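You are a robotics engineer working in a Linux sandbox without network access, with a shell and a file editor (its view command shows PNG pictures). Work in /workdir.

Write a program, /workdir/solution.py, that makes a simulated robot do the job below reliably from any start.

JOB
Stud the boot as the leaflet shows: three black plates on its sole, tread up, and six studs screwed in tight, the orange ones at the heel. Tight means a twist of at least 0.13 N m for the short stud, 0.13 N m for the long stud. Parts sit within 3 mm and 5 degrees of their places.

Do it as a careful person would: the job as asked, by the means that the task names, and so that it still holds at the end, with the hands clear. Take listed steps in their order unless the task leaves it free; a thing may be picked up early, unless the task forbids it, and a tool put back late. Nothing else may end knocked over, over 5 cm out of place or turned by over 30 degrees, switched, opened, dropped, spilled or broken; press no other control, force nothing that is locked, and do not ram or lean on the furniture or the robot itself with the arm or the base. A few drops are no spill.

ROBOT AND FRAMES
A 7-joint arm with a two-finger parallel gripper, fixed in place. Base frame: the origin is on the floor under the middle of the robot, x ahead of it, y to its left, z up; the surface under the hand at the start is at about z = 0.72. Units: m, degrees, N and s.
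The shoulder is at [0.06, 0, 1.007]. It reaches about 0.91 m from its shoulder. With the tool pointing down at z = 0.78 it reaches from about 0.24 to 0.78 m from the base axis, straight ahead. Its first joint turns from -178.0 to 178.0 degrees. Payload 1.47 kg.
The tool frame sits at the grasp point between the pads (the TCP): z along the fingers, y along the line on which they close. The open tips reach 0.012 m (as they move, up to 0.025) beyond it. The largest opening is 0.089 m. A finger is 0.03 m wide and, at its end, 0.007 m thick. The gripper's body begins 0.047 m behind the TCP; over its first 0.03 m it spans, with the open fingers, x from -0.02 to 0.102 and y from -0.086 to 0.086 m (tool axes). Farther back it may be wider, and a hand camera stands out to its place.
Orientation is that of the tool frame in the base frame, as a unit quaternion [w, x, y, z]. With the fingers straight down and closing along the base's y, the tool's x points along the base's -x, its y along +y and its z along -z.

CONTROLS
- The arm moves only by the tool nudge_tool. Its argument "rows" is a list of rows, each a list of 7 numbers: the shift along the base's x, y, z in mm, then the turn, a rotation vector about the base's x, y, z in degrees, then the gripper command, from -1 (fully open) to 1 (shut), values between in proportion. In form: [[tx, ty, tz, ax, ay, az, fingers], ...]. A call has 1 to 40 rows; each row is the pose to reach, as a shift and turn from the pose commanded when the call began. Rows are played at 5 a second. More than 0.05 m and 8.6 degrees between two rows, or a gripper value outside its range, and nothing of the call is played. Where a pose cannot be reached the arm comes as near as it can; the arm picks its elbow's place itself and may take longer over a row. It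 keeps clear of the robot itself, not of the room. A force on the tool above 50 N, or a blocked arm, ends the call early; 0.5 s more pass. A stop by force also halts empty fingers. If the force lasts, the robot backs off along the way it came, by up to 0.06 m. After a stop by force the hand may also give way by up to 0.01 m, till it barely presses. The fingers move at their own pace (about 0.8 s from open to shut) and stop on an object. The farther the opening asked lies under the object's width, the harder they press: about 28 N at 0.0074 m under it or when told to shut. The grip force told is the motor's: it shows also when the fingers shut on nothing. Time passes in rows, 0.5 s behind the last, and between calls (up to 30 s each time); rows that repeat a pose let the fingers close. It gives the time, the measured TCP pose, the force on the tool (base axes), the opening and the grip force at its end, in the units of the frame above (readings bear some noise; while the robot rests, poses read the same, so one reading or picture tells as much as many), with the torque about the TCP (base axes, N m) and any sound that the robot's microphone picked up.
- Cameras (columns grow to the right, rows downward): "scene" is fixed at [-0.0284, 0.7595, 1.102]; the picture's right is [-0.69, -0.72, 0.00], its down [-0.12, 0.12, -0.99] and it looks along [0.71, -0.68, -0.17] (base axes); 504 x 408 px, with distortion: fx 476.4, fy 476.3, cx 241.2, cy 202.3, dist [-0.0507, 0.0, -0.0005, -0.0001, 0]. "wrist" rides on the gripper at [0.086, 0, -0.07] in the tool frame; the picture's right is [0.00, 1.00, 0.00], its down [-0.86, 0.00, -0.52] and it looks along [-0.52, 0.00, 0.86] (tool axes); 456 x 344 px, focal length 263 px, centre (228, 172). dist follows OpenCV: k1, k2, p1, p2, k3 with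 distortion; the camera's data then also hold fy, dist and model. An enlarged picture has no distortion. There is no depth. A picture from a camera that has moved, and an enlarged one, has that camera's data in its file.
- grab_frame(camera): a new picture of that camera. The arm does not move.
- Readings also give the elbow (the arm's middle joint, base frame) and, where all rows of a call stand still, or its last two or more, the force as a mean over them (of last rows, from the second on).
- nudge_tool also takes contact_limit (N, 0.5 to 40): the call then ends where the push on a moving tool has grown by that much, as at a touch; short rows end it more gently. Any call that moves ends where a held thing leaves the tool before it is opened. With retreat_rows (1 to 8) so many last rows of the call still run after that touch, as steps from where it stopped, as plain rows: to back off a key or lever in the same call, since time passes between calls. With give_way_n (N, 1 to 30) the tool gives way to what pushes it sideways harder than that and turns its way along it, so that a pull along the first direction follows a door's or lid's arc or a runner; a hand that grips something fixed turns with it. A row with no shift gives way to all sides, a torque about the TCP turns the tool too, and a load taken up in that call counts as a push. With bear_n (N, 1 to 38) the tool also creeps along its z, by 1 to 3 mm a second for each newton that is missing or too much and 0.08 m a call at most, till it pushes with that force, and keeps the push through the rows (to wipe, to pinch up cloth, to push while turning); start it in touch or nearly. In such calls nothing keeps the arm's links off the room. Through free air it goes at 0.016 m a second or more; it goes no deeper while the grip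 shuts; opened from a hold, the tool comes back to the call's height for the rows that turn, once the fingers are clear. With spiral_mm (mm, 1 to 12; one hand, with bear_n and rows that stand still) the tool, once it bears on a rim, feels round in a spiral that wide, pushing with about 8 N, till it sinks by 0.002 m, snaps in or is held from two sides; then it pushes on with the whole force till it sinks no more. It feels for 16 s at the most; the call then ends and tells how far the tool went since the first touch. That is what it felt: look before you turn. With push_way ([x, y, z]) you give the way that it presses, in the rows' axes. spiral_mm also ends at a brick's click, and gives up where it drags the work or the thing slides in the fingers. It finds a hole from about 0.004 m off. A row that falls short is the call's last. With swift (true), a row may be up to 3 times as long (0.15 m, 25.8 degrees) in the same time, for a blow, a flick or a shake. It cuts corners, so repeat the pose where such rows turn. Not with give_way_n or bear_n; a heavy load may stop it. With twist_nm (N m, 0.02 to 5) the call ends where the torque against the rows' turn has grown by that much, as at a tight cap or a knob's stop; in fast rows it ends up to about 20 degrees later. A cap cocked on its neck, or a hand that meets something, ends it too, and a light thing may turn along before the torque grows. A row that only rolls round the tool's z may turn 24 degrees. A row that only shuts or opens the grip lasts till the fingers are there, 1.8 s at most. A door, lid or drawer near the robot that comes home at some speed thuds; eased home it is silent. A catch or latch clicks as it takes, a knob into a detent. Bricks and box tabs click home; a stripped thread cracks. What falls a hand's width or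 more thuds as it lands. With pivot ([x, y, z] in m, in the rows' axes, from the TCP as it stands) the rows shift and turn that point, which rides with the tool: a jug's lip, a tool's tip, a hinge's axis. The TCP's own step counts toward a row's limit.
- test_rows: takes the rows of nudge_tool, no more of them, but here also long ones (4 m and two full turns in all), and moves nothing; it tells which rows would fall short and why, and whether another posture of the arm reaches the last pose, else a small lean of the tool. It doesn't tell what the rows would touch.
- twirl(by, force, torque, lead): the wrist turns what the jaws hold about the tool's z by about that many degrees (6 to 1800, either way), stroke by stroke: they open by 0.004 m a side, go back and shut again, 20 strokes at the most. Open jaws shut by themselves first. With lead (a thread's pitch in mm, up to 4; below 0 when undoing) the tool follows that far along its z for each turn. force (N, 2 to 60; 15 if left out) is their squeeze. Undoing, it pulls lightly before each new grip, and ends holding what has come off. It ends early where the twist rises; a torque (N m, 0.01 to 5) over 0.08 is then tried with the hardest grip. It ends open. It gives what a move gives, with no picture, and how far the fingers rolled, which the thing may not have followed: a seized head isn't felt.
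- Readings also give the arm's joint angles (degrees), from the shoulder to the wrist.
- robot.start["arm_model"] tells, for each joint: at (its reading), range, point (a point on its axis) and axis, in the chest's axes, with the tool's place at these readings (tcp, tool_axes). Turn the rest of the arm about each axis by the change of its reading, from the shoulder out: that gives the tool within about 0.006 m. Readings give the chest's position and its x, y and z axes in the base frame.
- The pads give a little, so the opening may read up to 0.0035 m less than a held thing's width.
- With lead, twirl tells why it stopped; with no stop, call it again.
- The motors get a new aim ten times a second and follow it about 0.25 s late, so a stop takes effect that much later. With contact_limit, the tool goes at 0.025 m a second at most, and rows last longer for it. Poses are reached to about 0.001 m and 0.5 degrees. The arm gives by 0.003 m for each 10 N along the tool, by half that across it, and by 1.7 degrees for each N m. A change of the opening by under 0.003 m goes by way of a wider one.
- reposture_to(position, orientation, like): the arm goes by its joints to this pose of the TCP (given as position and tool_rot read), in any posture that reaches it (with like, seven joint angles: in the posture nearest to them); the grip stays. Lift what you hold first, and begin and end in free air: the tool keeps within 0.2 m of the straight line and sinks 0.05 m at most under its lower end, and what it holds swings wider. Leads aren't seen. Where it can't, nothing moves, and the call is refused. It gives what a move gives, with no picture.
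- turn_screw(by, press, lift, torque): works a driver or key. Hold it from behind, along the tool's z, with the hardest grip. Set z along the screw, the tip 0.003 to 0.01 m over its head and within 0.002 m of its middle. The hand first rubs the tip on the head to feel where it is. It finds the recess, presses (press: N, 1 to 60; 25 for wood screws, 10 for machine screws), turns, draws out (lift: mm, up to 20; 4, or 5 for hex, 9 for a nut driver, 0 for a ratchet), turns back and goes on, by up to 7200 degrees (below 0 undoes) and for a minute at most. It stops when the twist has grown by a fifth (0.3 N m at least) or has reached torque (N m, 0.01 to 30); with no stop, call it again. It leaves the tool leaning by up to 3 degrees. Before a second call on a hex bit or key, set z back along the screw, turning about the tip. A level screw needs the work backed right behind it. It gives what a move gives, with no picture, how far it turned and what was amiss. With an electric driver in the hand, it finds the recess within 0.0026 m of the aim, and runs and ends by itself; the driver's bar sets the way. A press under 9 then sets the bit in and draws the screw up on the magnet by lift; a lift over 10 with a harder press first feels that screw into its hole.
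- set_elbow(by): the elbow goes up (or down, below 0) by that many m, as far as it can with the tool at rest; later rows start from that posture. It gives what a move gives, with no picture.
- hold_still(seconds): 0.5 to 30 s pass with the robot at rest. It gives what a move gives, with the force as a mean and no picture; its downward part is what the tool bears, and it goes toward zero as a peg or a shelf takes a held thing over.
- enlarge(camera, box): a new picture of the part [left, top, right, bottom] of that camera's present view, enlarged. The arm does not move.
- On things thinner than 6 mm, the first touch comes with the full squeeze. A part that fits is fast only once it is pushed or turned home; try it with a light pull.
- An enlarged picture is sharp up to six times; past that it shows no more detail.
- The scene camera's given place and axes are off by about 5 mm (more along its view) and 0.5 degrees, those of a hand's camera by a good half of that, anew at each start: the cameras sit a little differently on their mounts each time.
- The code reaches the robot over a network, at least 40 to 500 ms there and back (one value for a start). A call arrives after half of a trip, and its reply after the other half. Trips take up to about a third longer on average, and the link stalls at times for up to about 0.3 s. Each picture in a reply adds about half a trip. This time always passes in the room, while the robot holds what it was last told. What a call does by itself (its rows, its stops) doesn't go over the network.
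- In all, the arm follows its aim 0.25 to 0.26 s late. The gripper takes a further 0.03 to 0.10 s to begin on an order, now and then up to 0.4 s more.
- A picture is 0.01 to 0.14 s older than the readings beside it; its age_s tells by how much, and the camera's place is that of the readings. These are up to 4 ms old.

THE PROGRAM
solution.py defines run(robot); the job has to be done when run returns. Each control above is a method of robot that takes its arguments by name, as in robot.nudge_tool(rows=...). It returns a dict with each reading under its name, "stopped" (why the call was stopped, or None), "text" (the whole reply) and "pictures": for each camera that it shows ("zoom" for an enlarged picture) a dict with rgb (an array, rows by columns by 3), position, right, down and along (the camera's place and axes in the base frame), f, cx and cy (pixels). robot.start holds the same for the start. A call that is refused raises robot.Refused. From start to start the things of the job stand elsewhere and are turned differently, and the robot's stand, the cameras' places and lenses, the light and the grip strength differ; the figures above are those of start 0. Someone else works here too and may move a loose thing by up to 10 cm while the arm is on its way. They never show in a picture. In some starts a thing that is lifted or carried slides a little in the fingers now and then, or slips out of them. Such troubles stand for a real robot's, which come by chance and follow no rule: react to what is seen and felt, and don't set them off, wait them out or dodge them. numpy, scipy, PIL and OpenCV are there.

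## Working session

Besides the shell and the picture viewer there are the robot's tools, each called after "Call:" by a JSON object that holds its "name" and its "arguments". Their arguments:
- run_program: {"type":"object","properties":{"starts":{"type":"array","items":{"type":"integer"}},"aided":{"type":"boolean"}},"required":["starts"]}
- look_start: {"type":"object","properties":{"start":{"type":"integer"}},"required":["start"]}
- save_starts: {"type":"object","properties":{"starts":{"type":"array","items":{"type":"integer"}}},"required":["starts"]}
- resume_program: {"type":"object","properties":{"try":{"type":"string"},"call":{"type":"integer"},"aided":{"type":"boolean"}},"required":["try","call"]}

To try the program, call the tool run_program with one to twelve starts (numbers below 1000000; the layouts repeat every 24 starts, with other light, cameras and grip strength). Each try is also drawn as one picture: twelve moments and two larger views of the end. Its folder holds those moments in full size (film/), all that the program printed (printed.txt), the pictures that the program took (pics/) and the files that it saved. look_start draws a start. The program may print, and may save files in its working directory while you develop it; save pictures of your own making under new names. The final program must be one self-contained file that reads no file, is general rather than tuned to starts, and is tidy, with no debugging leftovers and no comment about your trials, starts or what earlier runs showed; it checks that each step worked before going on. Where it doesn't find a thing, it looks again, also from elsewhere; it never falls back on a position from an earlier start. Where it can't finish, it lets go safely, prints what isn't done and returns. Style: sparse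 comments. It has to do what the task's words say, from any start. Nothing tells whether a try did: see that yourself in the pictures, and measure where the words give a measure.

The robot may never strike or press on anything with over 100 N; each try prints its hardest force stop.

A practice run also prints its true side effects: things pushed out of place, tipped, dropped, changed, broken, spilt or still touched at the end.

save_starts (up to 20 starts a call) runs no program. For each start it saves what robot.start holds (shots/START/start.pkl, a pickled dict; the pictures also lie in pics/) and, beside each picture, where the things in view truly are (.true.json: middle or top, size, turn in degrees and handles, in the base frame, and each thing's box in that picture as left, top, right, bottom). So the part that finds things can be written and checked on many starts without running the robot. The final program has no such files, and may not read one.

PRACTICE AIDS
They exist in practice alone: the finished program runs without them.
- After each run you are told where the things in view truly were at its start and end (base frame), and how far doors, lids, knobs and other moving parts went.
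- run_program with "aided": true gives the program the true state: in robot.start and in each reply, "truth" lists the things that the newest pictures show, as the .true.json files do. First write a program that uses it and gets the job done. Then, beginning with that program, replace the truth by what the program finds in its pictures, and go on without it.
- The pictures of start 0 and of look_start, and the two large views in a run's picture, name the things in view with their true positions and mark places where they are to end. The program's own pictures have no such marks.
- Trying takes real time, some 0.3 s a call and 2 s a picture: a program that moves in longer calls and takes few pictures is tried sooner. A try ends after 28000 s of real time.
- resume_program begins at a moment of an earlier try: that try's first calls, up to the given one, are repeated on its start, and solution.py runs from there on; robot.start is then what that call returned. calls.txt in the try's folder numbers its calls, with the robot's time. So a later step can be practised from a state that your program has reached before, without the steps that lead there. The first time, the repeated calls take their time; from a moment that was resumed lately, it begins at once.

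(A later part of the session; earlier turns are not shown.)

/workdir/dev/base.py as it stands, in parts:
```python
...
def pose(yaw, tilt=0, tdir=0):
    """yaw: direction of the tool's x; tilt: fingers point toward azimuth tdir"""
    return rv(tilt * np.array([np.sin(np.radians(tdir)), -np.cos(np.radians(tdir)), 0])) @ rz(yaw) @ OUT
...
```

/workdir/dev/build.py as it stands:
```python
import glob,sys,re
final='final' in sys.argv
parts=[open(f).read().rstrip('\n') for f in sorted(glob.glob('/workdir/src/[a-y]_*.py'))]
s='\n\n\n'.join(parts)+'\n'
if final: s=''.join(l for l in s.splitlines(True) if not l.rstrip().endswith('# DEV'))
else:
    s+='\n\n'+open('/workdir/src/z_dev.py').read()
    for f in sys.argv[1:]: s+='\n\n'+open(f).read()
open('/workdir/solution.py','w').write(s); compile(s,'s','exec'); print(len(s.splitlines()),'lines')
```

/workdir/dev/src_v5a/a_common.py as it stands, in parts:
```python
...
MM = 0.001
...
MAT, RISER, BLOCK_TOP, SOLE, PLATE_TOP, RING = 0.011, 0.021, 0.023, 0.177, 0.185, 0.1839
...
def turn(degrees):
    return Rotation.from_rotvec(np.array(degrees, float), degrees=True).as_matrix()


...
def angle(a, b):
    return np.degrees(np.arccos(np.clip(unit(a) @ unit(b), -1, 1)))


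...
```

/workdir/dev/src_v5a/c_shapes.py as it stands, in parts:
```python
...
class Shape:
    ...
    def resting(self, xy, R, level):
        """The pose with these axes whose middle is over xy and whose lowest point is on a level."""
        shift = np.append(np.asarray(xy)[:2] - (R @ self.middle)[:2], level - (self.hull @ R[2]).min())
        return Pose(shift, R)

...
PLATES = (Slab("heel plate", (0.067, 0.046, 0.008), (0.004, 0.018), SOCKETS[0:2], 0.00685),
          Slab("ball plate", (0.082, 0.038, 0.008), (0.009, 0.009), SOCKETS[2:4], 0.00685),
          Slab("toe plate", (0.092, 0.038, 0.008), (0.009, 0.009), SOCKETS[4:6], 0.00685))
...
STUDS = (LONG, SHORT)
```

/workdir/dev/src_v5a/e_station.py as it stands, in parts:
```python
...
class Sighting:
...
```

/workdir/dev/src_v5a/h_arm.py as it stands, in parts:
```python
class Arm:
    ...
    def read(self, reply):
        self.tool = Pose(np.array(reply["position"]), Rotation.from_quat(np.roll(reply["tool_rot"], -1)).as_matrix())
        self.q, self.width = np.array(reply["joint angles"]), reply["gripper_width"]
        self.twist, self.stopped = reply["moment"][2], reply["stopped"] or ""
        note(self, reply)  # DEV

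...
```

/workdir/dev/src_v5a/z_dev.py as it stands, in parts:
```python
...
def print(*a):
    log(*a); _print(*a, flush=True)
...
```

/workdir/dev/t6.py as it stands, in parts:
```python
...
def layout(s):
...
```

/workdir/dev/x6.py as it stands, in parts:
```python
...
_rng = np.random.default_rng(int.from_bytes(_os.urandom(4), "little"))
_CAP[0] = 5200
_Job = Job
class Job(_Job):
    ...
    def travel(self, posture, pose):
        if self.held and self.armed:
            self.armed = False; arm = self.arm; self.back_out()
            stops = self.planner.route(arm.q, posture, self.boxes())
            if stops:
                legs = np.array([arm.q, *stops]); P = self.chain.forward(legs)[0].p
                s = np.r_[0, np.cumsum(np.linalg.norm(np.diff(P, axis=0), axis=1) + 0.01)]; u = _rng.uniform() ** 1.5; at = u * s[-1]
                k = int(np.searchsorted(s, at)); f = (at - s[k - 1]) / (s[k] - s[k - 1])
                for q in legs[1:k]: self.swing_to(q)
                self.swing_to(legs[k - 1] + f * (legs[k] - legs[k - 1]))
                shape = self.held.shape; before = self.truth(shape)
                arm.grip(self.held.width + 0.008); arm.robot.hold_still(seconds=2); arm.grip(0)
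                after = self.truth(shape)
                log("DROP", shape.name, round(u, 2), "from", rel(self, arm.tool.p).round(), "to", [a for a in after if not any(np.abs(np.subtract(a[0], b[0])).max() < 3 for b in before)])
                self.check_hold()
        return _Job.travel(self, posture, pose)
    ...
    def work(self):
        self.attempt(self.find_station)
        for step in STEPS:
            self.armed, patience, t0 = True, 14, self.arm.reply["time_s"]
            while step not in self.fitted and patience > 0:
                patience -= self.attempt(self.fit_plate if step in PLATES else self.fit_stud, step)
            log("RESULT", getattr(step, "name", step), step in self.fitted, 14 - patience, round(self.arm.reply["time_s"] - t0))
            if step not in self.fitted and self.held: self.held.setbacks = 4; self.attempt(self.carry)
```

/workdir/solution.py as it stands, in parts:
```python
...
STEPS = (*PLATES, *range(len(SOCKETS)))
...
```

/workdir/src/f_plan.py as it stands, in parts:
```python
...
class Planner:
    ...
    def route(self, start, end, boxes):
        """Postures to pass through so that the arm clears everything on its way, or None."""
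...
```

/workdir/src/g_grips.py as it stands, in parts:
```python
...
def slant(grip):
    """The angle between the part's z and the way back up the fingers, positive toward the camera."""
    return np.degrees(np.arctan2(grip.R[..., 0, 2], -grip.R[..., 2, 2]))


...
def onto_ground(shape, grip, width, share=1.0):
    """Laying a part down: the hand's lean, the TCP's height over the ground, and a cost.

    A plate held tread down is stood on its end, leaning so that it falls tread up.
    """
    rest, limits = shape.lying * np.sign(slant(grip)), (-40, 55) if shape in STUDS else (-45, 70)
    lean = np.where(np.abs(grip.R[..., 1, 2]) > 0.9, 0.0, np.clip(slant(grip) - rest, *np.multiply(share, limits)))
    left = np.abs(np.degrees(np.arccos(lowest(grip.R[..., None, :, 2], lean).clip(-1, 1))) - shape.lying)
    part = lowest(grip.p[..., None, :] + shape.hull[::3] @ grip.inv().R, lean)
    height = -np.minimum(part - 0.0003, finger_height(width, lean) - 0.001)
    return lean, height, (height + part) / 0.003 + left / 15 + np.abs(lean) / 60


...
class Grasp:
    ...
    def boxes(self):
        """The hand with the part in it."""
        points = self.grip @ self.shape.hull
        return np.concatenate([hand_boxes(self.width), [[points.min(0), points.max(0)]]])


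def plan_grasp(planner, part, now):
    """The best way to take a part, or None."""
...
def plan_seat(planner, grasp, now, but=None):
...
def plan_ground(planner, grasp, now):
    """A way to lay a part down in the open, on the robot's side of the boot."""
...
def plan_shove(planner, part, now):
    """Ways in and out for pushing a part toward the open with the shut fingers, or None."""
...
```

```bash
cd /workdir; (OMP_NUM_THREADS=1 python3 dev/t6.py 9 10 3 > /tmp/a.txt &  OMP_NUM_THREADS=1 python3 dev/t6.py 8 13 15 > /tmp/b.txt; wait); cat /tmp/a.txt /tmp/b.txt | cut -c1-190
```

```text
start 9 [0.605 0.22  0.72 ]
  toe plate  t  0 [-75 240  25] c 1.2 w38 play4 lean  0 slant   0 [ 44  46   0  75   0  59 -44] 2 seat (0, array([16, 18,  0, 94,  0, 67, 16])) 2 0.6s 0.4s
  heel plate t  0 [  5 245  25] c 1.4 w46 play4 lean 10 slant  10 [ 38  57   0  58  10  60 -60] 2 seat (10, array([32, 25,  0, 87, -6, 60, 35])) 2 0.8s 0.3s
  ball plate t  0 [ 85 238  25] c 3.8 w82 play4 lean 25 slant  25 [ 40  68   1  45 -22  50  52] 2 seat (25, array([ 30,  33,   0,  74, -22,  86, 123])) 2 0.9s 0.4s
  short stud t 90 [ -37 -172   19] c13.6 w20 play4 lean 25 slant-115 [  1  18  -2 125  43  37  74] 2 ground (25, array([ 38,  12,  -2, 137,  50,  32,  67])) 3 0.4s 0.6s
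  short stud t  0 [   6 -162   22] c 8.2 w17 play4 lean 30 slant -30 [-4 43 -1 82 24 76 41] 2 hole (30, array([-8, 42,  0, 84, 24, 75, 41])) 1 1.2s 0.3s
  short stud t  0 [  12 -272   28] c 1.5 w17 play4 lean  0 slant   0 [ -5  27   0 106   0  47  21] 1 socket (0, array([15, 24,  0, 86,  0, 71,  1])) 2 1.5s 0.2s
  short stud t  0 [  75 -305   22] c 7.7 w20 play4 lean  0 slant  -0 [-9 40  0 86  0 54 83] 1 hole (0, array([  0,  19,   0, 121,   0,  40,  60])) 1 1.2s 0.2s
  long stud  t  0 [-122 -265   25] c 1.8 w17 play4 lean  0 slant  -0 [ -6   7   0 138   0  36  48] 1 socket (0, array([15, 24,  0, 86,  0, 71,  1])) 2 1.6s 0.2s
  long stud  t  0 [ 124 -199   25] c 1.6 w17 play4 lean  0 slant   0 [ 2 49  0 70  0 61  8] 1 socket (0, array([15, 24,  0, 86,  0, 71,  1])) 2 1.4s 0.2s
start 10 [0.605 0.22  0.72 ]
  toe plate  t  0 [-75 240  25] c 1.2 w38 play4 lean  0 slant   0 [ 44  46   0  75   0  59 -44] 2 seat (0, array([16, 18,  0, 95,  0, 67, 16])) 2 0.5s 0.4s
  heel plate t  0 [  5 245  25] c 1.4 w46 play4 lean 10 slant  10 [ 38  57   0  58  10  60 -60] 2 seat (10, array([32, 25,  0, 87, -6, 60, 35])) 2 0.8s 0.3s
  ball plate t  0 [ 85 238  25] c 3.8 w82 play4 lean 25 slant  25 [ 40  68   1  45 -22  50  52] 2 seat (25, array([ 30,  33,   0,  74, -22,  86, 123])) 2 0.8s 0.4s
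  short stud t  0 [-156 -156   11] c 8.2 w20 play4 lean  5 slant  -5 [  8   3  -1 145   0  38  -3] 2 hole (5, array([  1,  19,   0, 119,   0,  47,   1])) 2 1.3s 0.4s
  short stud t 90 [  -3 -172   19] c13.4 w20 play4 lean 25 slant-115 [ -3  30  -1 105  30  56  58] 2 ground (25, array([ 38,  12,  -2, 137,  50,  32,  67])) 4 0.4s 0.9s
  short stud t 90 [ -13 -308   19] c 8.9 w20 play4 lean  5 slant  85 [-12  25   0 111   7  44  82] 1 hole (74, array([ -21,   67,    0,   59,   43,  116, -145])) 2 0.4s 0.2s
  short stud t  0 [  74 -272   28] c 1.5 w17 play4 lean  0 slant   0 [-5 38  0 88  0 54  4] 1 socket (0, array([15, 24,  0, 86,  0, 71,  1])) 2 1.5s 0.2s
  long stud  t  0 [-139 -283   25] c 2.1 w17 play4 lean  0 slant   0 [ -9   4   0 141   0  35 -40] 1 socket (0, array([15, 24,  0, 86,  0, 71,  1])) 2 1.6s 0.2s
  long stud  t  0 [  75 -175   25] c 7.1 w17 play4 lean 10 slant -10 [ 1 39  0 87 13 55 78] 1 hole (10, array([ -1,  20,   0, 117,  12,  48,  50])) 2 1.2s 0.3s
start 3 [0.605 0.22  0.72 ]
  toe plate  t  0 [-75 240  25] c 1.2 w38 play4 lean  0 slant   0 [ 44  46   0  75   0  59 -44] 2 seat (0, array([16, 18,  0, 95,  0, 67, 16])) 2 0.5s 0.4s
  heel plate t  0 [  5 245  25] c 1.4 w46 play4 lean 10 slant  10 [ 38  57   0  58  10  60 -60] 2 seat (10, array([32, 25,  0, 87, -6, 60, 35])) 2 0.9s 0.3s
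  ball plate t  0 [ 85 238  25] c 3.8 w82 play4 lean 25 slant  25 [ 40  68   1  45 -22  50  52] 2 seat (25, array([ 30,  33,   0,  74, -22,  86, 123])) 2 0.9s 0.4s
  short stud t  0 [-132 -129   22] c 1.8 w17 play4 lean  0 slant   0 [ 12   6   0 138   0  36  49] 2 socket (0, array([15, 24,  0, 86,  0, 71,  1])) 2 1.5s 0.3s
  short stud t  0 [  35 -174   22] c 7.7 w17 play4 lean 20 slant -20 [-1 33 -1 98 26 53 69] 2 hole (20, array([  0,  30,   0, 101,   0,  69,   0])) 2 1.1s 0.3s
  short stud t  0 [  12 -272   28] c 1.5 w17 play4 lean  0 slant   0 [ -5  27   0 106   0  47 -39] 1 socket (0, array([15, 24,  0, 86,  0, 71,  1])) 2 1.5s 0.2s
  short stud t  0 [  74 -272   28] c 1.5 w17 play4 lean  0 slant   0 [-5 38  0 88  0 54  4] 1 socket (0, array([15, 24,  0, 86,  0, 71,  1])) 2 1.5s 0.2s
  long stud  t  0 [-104 -263   25] c 1.6 w17 play4 lean  0 slant   0 [ -6   9   0 134   0  37  47] 1 socket (0, array([15, 24,  0, 86,  0, 71,  1])) 2 1.6s 0.2s
  long stud  t  0 [ 106 -157   25] c 1.6 w17 play4 lean  0 slant   0 [ 4 48  0 73  0 59 -4] 1 socket (0, array([15, 24,  0, 86,  0, 71,  1])) 2 1.4s 0.2s
start 8 [0.605 0.12  0.72 ]
  toe plate  t  0 [-75 240  25] c 1.2 w38 play4 lean  0 slant   0 [ 37  33   0  97   0  50 -51] 2 seat (0, array([ 5, 15,  0, 99,  0, 66,  5])) 2 0.5s 0.4s
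  heel plate t  0 [  5 245  25] c 1.2 w46 play4 lean  0 slant   0 [ 34  47   0  74   0  59 -59] 2 seat (0, array([22, 23,  0, 87,  0, 70, 22])) 2 0.9s 0.3s
  ball plate t  0 [ 85 238  25] c 1.4 w38 play4 lean 10 slant  10 [ 27  60   0  51  10  64 -67] 2 seat (10, array([ 11,   9,   0, 110,  -2,  52,  13])) 2 0.8s 0.3s
  short stud t  0 [ -93 -191   22] c 1.6 w17 play4 lean  0 slant   0 [-10  11  -1 132   0  37   4] 2 socket (0, array([ 5, 20,  0, 91,  0, 69,  0])) 2 1.5s 0.3s
  short stud t  0 [   3 -169   22] c 7.9 w17 play4 lean 25 slant -25 [-14  39  -1  88  21  70  42] 2 hole (25, array([-12,  37,   0,  90,   1,  78,   2])) 2 1.1s 0.4s
  short stud t 45 [  -3 -349   10] c17.0 w17 play2 lean 21 slant -45 [-27  30  -2 108  34  36  12] 1 ground (45, array([-14,  27,   0, 116, -30,  75, 155])) 2 0.4s 0.4s
  short stud t111 [  50 -373    9] c12.7 w20 play4 lean  6 slant-105 [-23  39   0  91   0  44   2] 1 ground (15, array([-35,   8,  -1, 140,  22,  40,  50])) 2 0.4s 0.4s
  long stud  t  0 [ -87 -326   25] c 1.5 w17 play4 lean  0 slant   0 [-24  19   0 120   0  41   7] 1 socket (0, array([ 5, 20,  0, 91,  0, 69,  0])) 2 1.6s 0.3s
  long stud  t  0 [ 130 -235   25] c 1.6 w17 play4 lean  0 slant   0 [-10  54   0  62   0  64 -18] 1 socket (0, array([ 5, 20,  0, 91,  0, 69,  0])) 2 1.5s 0.3s
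start 13 [0.605 0.02  0.72 ]
  toe plate  t  0 [-75 240  25] c 1.2 w38 play4 lean  0 slant   0 [ 29  24   0 112   0  44 -59] 2 seat (0, array([ -5,  15,   0, 100,   0,  66,  -5])) 2 0.5s 0.4s
  heel plate t  0 [  5 245  25] c 1.2 w46 play4 lean  0 slant   0 [ 26  37   0  91   0  52 -67] 2 seat (0, array([13, 17,  0, 96,  0, 67, 13])) 2 0.8s 0.3s
  ball plate t  0 [ 85 238  25] c 1.2 w38 play4 lean  0 slant   0 [ 22  52   0  64   0  63 -68] 2 seat (0, array([ 0, 15,  0, 99,  0, 66,  0])) 2 0.8s 0.3s
  short stud t 90 [ -87 -232   19] c12.4 w20 play4 lean  0 slant  90 [-25  19   0 121   0  40 -23] 2 ground (0, array([-42,  13,   0, 134,   0,  33, -12])) 1 0.4s 0.4s
  short stud t  0 [  12 -210   28] c 1.5 w17 play4 lean  0 slant   0 [-20  34   0  96   0  50 -37] 2 socket (0, array([-5, 20,  0, 91,  0, 69,  0])) 2 1.3s 0.3s
  short stud t  0 [  67 -369   11] c 1.6 w17 play4 lean  0 slant   0 [-30  61   0  51   0  68 -34] 1 socket (0, array([-5, 20,  0, 91,  0, 69,  0])) 2 1.5s 0.2s
  short stud t  0 [ 131 -352   11] c 7.9 w17 play4 lean 20 slant  20 [-22  65   0  47 -20  59  68] 1 hole (20, array([-23,  38,   0,  87, -13,  71, 149])) 1 1.1s 0.2s
  long stud  t103 [  -9 -405    9] c 9.4 w20 play4 lean  8 slant  95 [ -34   42    0   86   -8   46 -129] 1 hole (74, array([ -44,   69,    0,   56,   49,  113, -140])) 2 0.6s 0.2s
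  long stud  t103 [ 199 -177    9] c 9.4 w20 play4 lean 13 slant  90 [-13  61   0  54   7  53 153] 1 hole (74, array([ -44,   69,    0,   56,   49,  113, -140])) 2 0.6s 0.4s
start 15 [ 0.605 -0.03   0.72 ]
  toe plate  t  0 [-75 240  25] c 1.2 w38 play4 lean  0 slant   0 [ 24  21   0 117   0  42 -64] 2 seat (0, array([-10,  16,   0,  98,   0,  66, -10])) 2 0.5s 0.4s
  heel plate t  0 [  5 245  25] c 1.2 w46 play4 lean  0 slant   0 [ 21  33   0  97   0  49 -72] 2 seat (0, array([ 8, 16,  0, 98,  0, 66,  8])) 2 0.9s 0.3s
  ball plate t  0 [ 85 238  25] c 1.2 w38 play4 lean  0 slant   0 [ 18  48   0  72   0  60 -72] 1 seat (0, array([-5, 15,  0, 99,  0, 66, -5])) 2 0.8s 0.2s
  short stud t  0 [-107 -195   22] c 1.5 w17 play4 lean  0 slant   0 [-27  17   0 123   0  40  26] 2 socket (0, array([-10,  21,   0,  89,   0,  69,  -1])) 2 1.6s 0.4s
  short stud t  0 [ -51 -178   22] c 8.1 w20 play4 lean 15 slant -15 [-28  30  -1 101  13  60  40] 2 hole (15, array([-29,  33,   0,  97,  12,  61,  39])) 1 1.1s 0.3s
  short stud t 45 [  11 -397   10] c 8.3 w20 play4 lean  0 slant  45 [-38  62   0  49   0  69  58] 1 hole (45, array([ -38,   60,    0,   56,   26,  102, -146])) 2 0.7s 0.3s
  short stud t180 [  45 -375   11] c14.4 w17 play4 lean 15 slant 165 [-29  67   0  42 -16  73 -83] 1 ground (55, array([ -66,   24,   -1,  130,   79,   56, -148])) 2 1.3s 0.4s
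  long stud  t  0 [-140 -238   25] c 1.5 w17 play4 lean  0 slant   0 [-34  16   0 124   0  40   9] 2 socket (0, array([-10,  21,   0,  89,   0,  69,  -1])) 2 1.5s 0.3s
  long stud  t  0 [  74 -210   31] c 1.6 w17 play4 lean  0 slant   0 [-21  48   0  72   0  61 -46] 2 socket (0, array([-10,  21,   0,  89,   0,  69,  -1])) 2 1.4s 0.3s
```

```bash
cd /workdir; cat > dev/t12.py <<'EOF'
__name__='x'; exec(open('/workdir/dev/t6.py').read())
rng=np.random.default_rng(int(sys.argv[1]))
for n in range(14):
    st,ch=layout(int(rng.integers(24))); st.parts=[p for p in st.parts if p.shape in STUDS]; sh=PLATES[n%3]; now=np.array([0,-10,0,100,0,80,0.])
    where=['open','mat','sole','open'][n%4]; tilt=[180*Y,90*X][n%7==3]
    xy,lv=dict(open=(rng.uniform([-0.25,-0.1],[-0.19,0.3]),0),mat=(rng.uniform([-0.1,0.17],[-0.05,0.18]),MAT),sole=(sh.place[:2],SOLE))[where]
    R=turn((rng.uniform(0,360) if where=='open' else rng.uniform(-10,10) if where=='mat' else 0)*Z)@turn(tilt)
    part=Sighting(sh,st.boot@sh.resting(xy,R,lv)); st.parts.append(part); pl=Planner(ch,st)
    g=plan_grasp(pl,part,now); head=f'{sh.name} {where} t{part.tilt:.0f} boot {st.boot.p[:2]}'
    if not g: print(head,'NO PLAN',bool(plan_shove(pl,part,now))); continue
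    st.parts.pop(); s=plan_seat(pl,g,g.way.posture); w=s or plan_ground(pl,g,g.way.posture)
    end=w and w.goal@g.grip
    print(head,f'c{g.cost:.1f} w{g.width/MM:.0f} lean {angle(g.way.goal.R[:,2],-Z):.0f} slant {slant(g.grip):.0f}','seat' if s else 'ground',w and (round(angle(w.goal.R[:,2],-Z)),'end tilt',round(angle(end.R[:,2],Z)),'low',round(((end@sh.hull)[:,2].min()-0.72)/MM,1),w.posture.round(),bool(pl.route(g.way.posture,w.posture,g.boxes()))))
EOF
(OMP_NUM_THREADS=1 python3 dev/t12.py 1 > /tmp/a.txt &  OMP_NUM_THREADS=1 python3 dev/t12.py 2 > /tmp/b.txt; wait); cat /tmp/a.txt /tmp/b.txt | cut -c1-200
```

```text
heel plate open t180 boot [ 0.655 -0.03 ] c19.9 w46 lean 5 slant 175 ground (70, 'end tilt', 105, 'low', 0.3, array([-60.,  48.,  -0., 141., -87., -70., -10.]), True)
ball plate mat t180 boot [0.605 0.12 ] c21.0 w82 lean 30 slant 150 ground (59, 'end tilt', 90, 'low', 0.3, array([ 60.,  41.,   0., 142.,  14., -63.,   1.]), True)
toe plate sole t180 boot [0.605 0.02 ] c19.7 w38 lean 5 slant 175 ground (70, 'end tilt', 105, 'low', 0.3, array([-77.,  46.,  -0., 139., -90., -70.,  -6.]), True)
heel plate open t90 boot [0.605 0.12 ] c5.8 w67 lean 5 slant -95 ground (45, 'end tilt', 50, 'low', 0.3, array([ 50.,  16.,   1., 133., -49.,  61., -33.]), True)
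ball plate open t180 boot [0.605 0.12 ] c19.7 w38 lean 0 slant 180 ground (70, 'end tilt', 110, 'low', 0.3, array([ 72.,  47.,   0., 135.,  42., -72.,   1.]), True)
toe plate mat t180 boot [0.605 0.02 ] NO PLAN True
heel plate sole t180 boot [0.605 0.22 ] c20.8 w46 lean 0 slant 180 ground (70, 'end tilt', 110, 'low', 0.3, array([ 73.,  50.,   0., 131.,  44., -70.,  -0.]), True)
ball plate open t180 boot [0.605 0.22 ] c20.0 w38 lean 0 slant 180 ground (70, 'end tilt', 110, 'low', 0.3, array([ 77.,  47.,   0., 135.,  62., -71.,   2.]), True)
toe plate open t180 boot [ 0.605 -0.03 ] c20.4 w38 lean 30 slant 150 ground (70, 'end tilt', 80, 'low', 0.3, array([ 80.,  46.,   0., 141.,  78., -71.,   6.]), True)
heel plate mat t180 boot [0.605 0.22 ] c21.3 w67 lean 20 slant 160 ground (60, 'end tilt', 101, 'low', 0.3, array([ 49.,  41.,  -0., 141., -11., -61.,  -0.]), True)
ball plate sole t90 boot [0.605 0.02 ] c4.3 w82 lean 25 slant 65 seat (65, 'end tilt', 0, 'low', 179.9, array([ -23.,   32.,    0.,   91.,   57.,   94., -129.]), True)
toe plate open t180 boot [0.605 0.22 ] c19.8 w38 lean 5 slant 175 ground (70, 'end tilt', 105, 'low', 0.3, array([ 77.,  47.,   0., 136.,  62., -71.,   2.]), True)
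heel plate open t180 boot [0.605 0.02 ] c20.7 w46 lean 30 slant 150 ground (70, 'end tilt', 80, 'low', 0.3, array([ -73.,   48.,   -0.,  139., -100.,  -69.,   -8.]), True)
ball plate mat t180 boot [0.605 0.02 ] c20.9 w82 lean 5 slant 175 ground (60, 'end tilt', 116, 'low', 0.3, array([  23.,   25.,   -0.,  131.,   84.,   59., -152.]), True)
heel plate open t180 boot [0.605 0.02 ] c20.1 w46 lean 10 slant 170 ground (70, 'end tilt', 100, 'low', 0.3, array([ 79.,  50.,   0., 129.,  94., -70.,  -1.]), True)
ball plate mat t180 boot [0.605 0.02 ] c20.4 w38 lean 5 slant 175 ground (70, 'end tilt', 105, 'low', 0.3, array([  17.,   27.,   -0.,  131.,   84.,   71., -156.]), True)
toe plate sole t180 boot [0.605 0.02 ] c19.7 w38 lean 5 slant 175 ground (70, 'end tilt', 105, 'low', 0.3, array([-77.,  46.,  -0., 140., -91., -70.,  -6.]), True)
heel plate open t90 boot [0.605 0.22 ] c3.0 w67 lean 0 slant 90 ground (60, 'end tilt', 31, 'low', 0.3, array([ 49.,  41.,  -0., 138., -11., -59.,   0.]), True)
ball plate open t180 boot [0.605 0.02 ] c19.9 w38 lean 5 slant 175 ground (70, 'end tilt', 105, 'low', 0.3, array([ 69.,  32.,   0., 120., -60.,  83., 155.]), True)
toe plate mat t180 boot [0.605 0.12 ] c20.1 w38 lean 5 slant 175 ground (70, 'end tilt', 105, 'low', 0.3, array([ 72.,  47.,   0., 136.,  42., -72.,   1.]), True)
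heel plate sole t180 boot [0.605 0.12 ] c20.8 w46 lean 5 slant 175 ground (70, 'end tilt', 105, 'low', 0.3, array([ 75.,  38.,   0., 112., -67.,  80., 151.]), True)
ball plate open t180 boot [0.605 0.22 ] c19.7 w38 lean 0 slant 180 ground (70, 'end tilt', 110, 'low', 0.3, array([ 57.,  49.,  -0., 127.,  -3., -66.,   0.]), True)
toe plate open t180 boot [0.605 0.12 ] c19.8 w38 lean 5 slant 175 ground (70, 'end tilt', 105, 'low', 0.3, array([ 76.,  46.,   0., 140.,  60., -73.,   5.]), True)
heel plate mat t180 boot [0.605 0.22 ] c21.1 w67 lean 30 slant 150 ground (70, 'end tilt', 80, 'low', 0.3, array([ 77.,  51.,   0., 134.,  61., -73.,   5.]), True)
ball plate sole t90 boot [ 0.605 -0.03 ] c4.3 w82 lean 25 slant 65 seat (65, 'end tilt', 0, 'low', 179.9, array([ -28.,   36.,    0.,   84.,   54.,   99., -129.]), True)
toe plate open t180 boot [0.605 0.02 ] c20.3 w38 lean 30 slant 150 ground (70, 'end tilt', 80, 'low', 0.3, array([ -50.,   46.,   -0.,  140., -108.,  -68.,   -6.]), False)
heel plate open t180 boot [0.605 0.22 ] c19.8 w46 lean 0 slant 180 ground (70, 'end tilt', 110, 'low', 0.3, array([ 76.,  35.,   0., 118., -93.,  66., 151.]), True)
ball plate mat t180 boot [0.655 0.12 ] c21.1 w82 lean 30 slant 150 ground (59, 'end tilt', 90, 'low', 0.3, array([ 52.,  43.,   0., 137.,   7., -59.,  -0.]), True)
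```

```bash
cd /workdir; python3 - <<'EOF'
p='src/g_grips.py'; s=open(p).read()
s=s.replace('''    return lean, height, (height + part) / 0.003 + left / 15 + np.abs(lean) / 60
''','''    return lean, height, (height + part) / 0.003 + left / 15 + 4 * (left > 82) + np.abs(lean) / 60
''')
open(p,'w').write(s)
EOF
(OMP_NUM_THREADS=1 python3 dev/t12.py 1 > /tmp/a.txt &  OMP_NUM_THREADS=1 python3 dev/t12.py 2 > /tmp/b.txt; wait); cat /tmp/a.txt /tmp/b.txt | cut -c1-200
```

```text
heel plate open t180 boot [ 0.655 -0.03 ] c21.5 w67 lean 30 slant 150 ground (70, 'end tilt', 80, 'low', 0.3, array([-60.,  50.,  -0., 140., -86., -70., -11.]), True)
ball plate mat t180 boot [0.605 0.12 ] c21.0 w82 lean 30 slant 150 ground (59, 'end tilt', 90, 'low', 0.3, array([ 60.,  41.,   0., 142.,  14., -63.,   1.]), True)
toe plate sole t180 boot [0.605 0.02 ] c20.5 w38 lean 30 slant 150 ground (70, 'end tilt', 80, 'low', 0.3, array([ -73.,   29.,   -0.,  125.,   69.,   78., -155.]), True)
heel plate open t90 boot [0.605 0.12 ] c5.8 w67 lean 5 slant -95 ground (45, 'end tilt', 50, 'low', 0.3, array([ 50.,  16.,   1., 133., -49.,  61., -33.]), True)
ball plate open t180 boot [0.605 0.12 ] c20.4 w38 lean 30 slant 150 ground (70, 'end tilt', 80, 'low', 0.3, array([ 73.,  47.,   0., 136.,  42., -73.,   2.]), True)
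toe plate mat t180 boot [0.605 0.02 ] NO PLAN True
heel plate sole t180 boot [0.605 0.22 ] c21.2 w67 lean 30 slant 150 ground (70, 'end tilt', 80, 'low', 0.3, array([ 76.,  42.,   0., 107., -66.,  81., 150.]), True)
ball plate open t180 boot [0.605 0.22 ] c20.5 w38 lean 30 slant 150 ground (70, 'end tilt', 80, 'low', 0.3, array([ 78.,  47.,   0., 136.,  63., -72.,   3.]), True)
toe plate open t180 boot [ 0.605 -0.03 ] c20.4 w38 lean 30 slant 150 ground (70, 'end tilt', 80, 'low', 0.3, array([ 80.,  46.,   0., 141.,  78., -71.,   6.]), True)
heel plate mat t180 boot [0.605 0.22 ] c23.3 w46 lean 30 slant 150 ground (70, 'end tilt', 80, 'low', 0.3, array([ 74.,  50.,   0., 131.,  44., -71.,   0.]), True)
ball plate sole t90 boot [0.605 0.02 ] c4.3 w82 lean 25 slant 65 seat (65, 'end tilt', 0, 'low', 179.9, array([ -23.,   32.,    0.,   91.,   57.,   94., -129.]), True)
toe plate open t180 boot [0.605 0.22 ] c20.3 w38 lean 30 slant 150 ground (70, 'end tilt', 80, 'low', 0.3, array([ 76.,  31.,   0., 122., -80.,  73., 152.]), True)
heel plate open t180 boot [0.605 0.02 ] c20.7 w46 lean 30 slant 150 ground (70, 'end tilt', 80, 'low', 0.3, array([ -73.,   48.,   -0.,  139., -100.,  -69.,   -8.]), True)
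ball plate mat t180 boot [0.605 0.02 ] c21.0 w82 lean 30 slant 150 ground (60, 'end tilt', 90, 'low', 0.3, array([  22.,   25.,   -0.,  132.,   83.,   60., -152.]), True)
heel plate open t180 boot [0.605 0.02 ] c20.4 w46 lean 30 slant 150 ground (70, 'end tilt', 80, 'low', 0.3, array([ 75.,  36.,   0., 116., -68.,  79., 153.]), True)
ball plate mat t180 boot [0.605 0.02 ] c21.0 w82 lean 30 slant 150 ground (60, 'end tilt', 90, 'low', 0.3, array([  22.,   25.,   -0.,  132.,   83.,   60., -152.]), True)
toe plate sole t180 boot [0.605 0.02 ] c20.5 w38 lean 30 slant 150 ground (70, 'end tilt', 80, 'low', 0.3, array([ -73.,   29.,   -0.,  125.,   69.,   78., -155.]), True)
heel plate open t90 boot [0.605 0.22 ] c3.0 w67 lean 0 slant 90 ground (60, 'end tilt', 31, 'low', 0.3, array([ 49.,  41.,  -0., 138., -11., -59.,   0.]), True)
ball plate open t180 boot [0.605 0.02 ] c20.4 w38 lean 30 slant 150 ground (70, 'end tilt', 80, 'low', 0.3, array([ 70.,  33.,   0., 120., -59.,  83., 155.]), True)
toe plate mat t180 boot [0.605 0.12 ] c22.5 w38 lean 30 slant 150 ground (70, 'end tilt', 80, 'low', 0.3, array([ 77.,  46.,   0., 141.,  61., -73.,   6.]), True)
heel plate sole t180 boot [0.605 0.12 ] c21.0 w67 lean 30 slant 150 ground (70, 'end tilt', 80, 'low', 0.3, array([ 76.,  51.,   0., 138.,  59., -75.,   8.]), True)
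ball plate open t180 boot [0.605 0.22 ] c20.5 w38 lean 30 slant 150 ground (70, 'end tilt', 80, 'low', 0.3, array([ 77.,  34.,   0., 119., -92.,  66., 151.]), True)
toe plate open t180 boot [0.605 0.12 ] c20.4 w38 lean 30 slant 150 ground (70, 'end tilt', 80, 'low', 0.3, array([ 77.,  46.,   0., 141.,  61., -73.,   6.]), True)
heel plate mat t180 boot [0.605 0.22 ] c21.1 w67 lean 30 slant 150 ground (70, 'end tilt', 80, 'low', 0.3, array([ 77.,  51.,   0., 134.,  61., -73.,   5.]), True)
ball plate sole t90 boot [ 0.605 -0.03 ] c4.3 w82 lean 25 slant 65 seat (65, 'end tilt', 0, 'low', 179.9, array([ -28.,   36.,    0.,   84.,   54.,   99., -129.]), True)
toe plate open t180 boot [0.605 0.02 ] c20.3 w38 lean 30 slant 150 ground (70, 'end tilt', 80, 'low', 0.3, array([ -50.,   46.,   -0.,  140., -108.,  -68.,   -6.]), False)
heel plate open t180 boot [0.605 0.22 ] c20.4 w46 lean 30 slant 150 ground (70, 'end tilt', 80, 'low', 0.3, array([ 77.,  35.,   0., 118., -92.,  66., 151.]), True)
ball plate mat t180 boot [0.655 0.12 ] c21.1 w82 lean 30 slant 150 ground (59, 'end tilt', 90, 'low', 0.3, array([ 52.,  43.,   0., 137.,   7., -59.,  -0.]), True)
```

```bash
cd /workdir; python3 - <<'EOF'
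s=open('dev/x6.py').read()
s=s.replace("if self.held and self.armed:\n            self.armed = False;","if self.held and self.armed and pose.p[2] > 0.89:\n            self.armed -= 1;")
s=s.replace("for step in STEPS:\n            self.armed, patience, t0 = True, 14,","for step in PLATES:\n            self.armed, patience, t0 = 2, 22,").replace("14 - patience","22 - patience, self.armed")
s=s.replace("_CAP[0] = 5200","_CAP[0] = 3000")
open('dev/x7.py','w').write(s)
EOF
python3 dev/build.py dev/x7.py; python3 -c "import ast;ast.parse(open('/workdir/solution.py').read())"
```

```text
1824 lines
```

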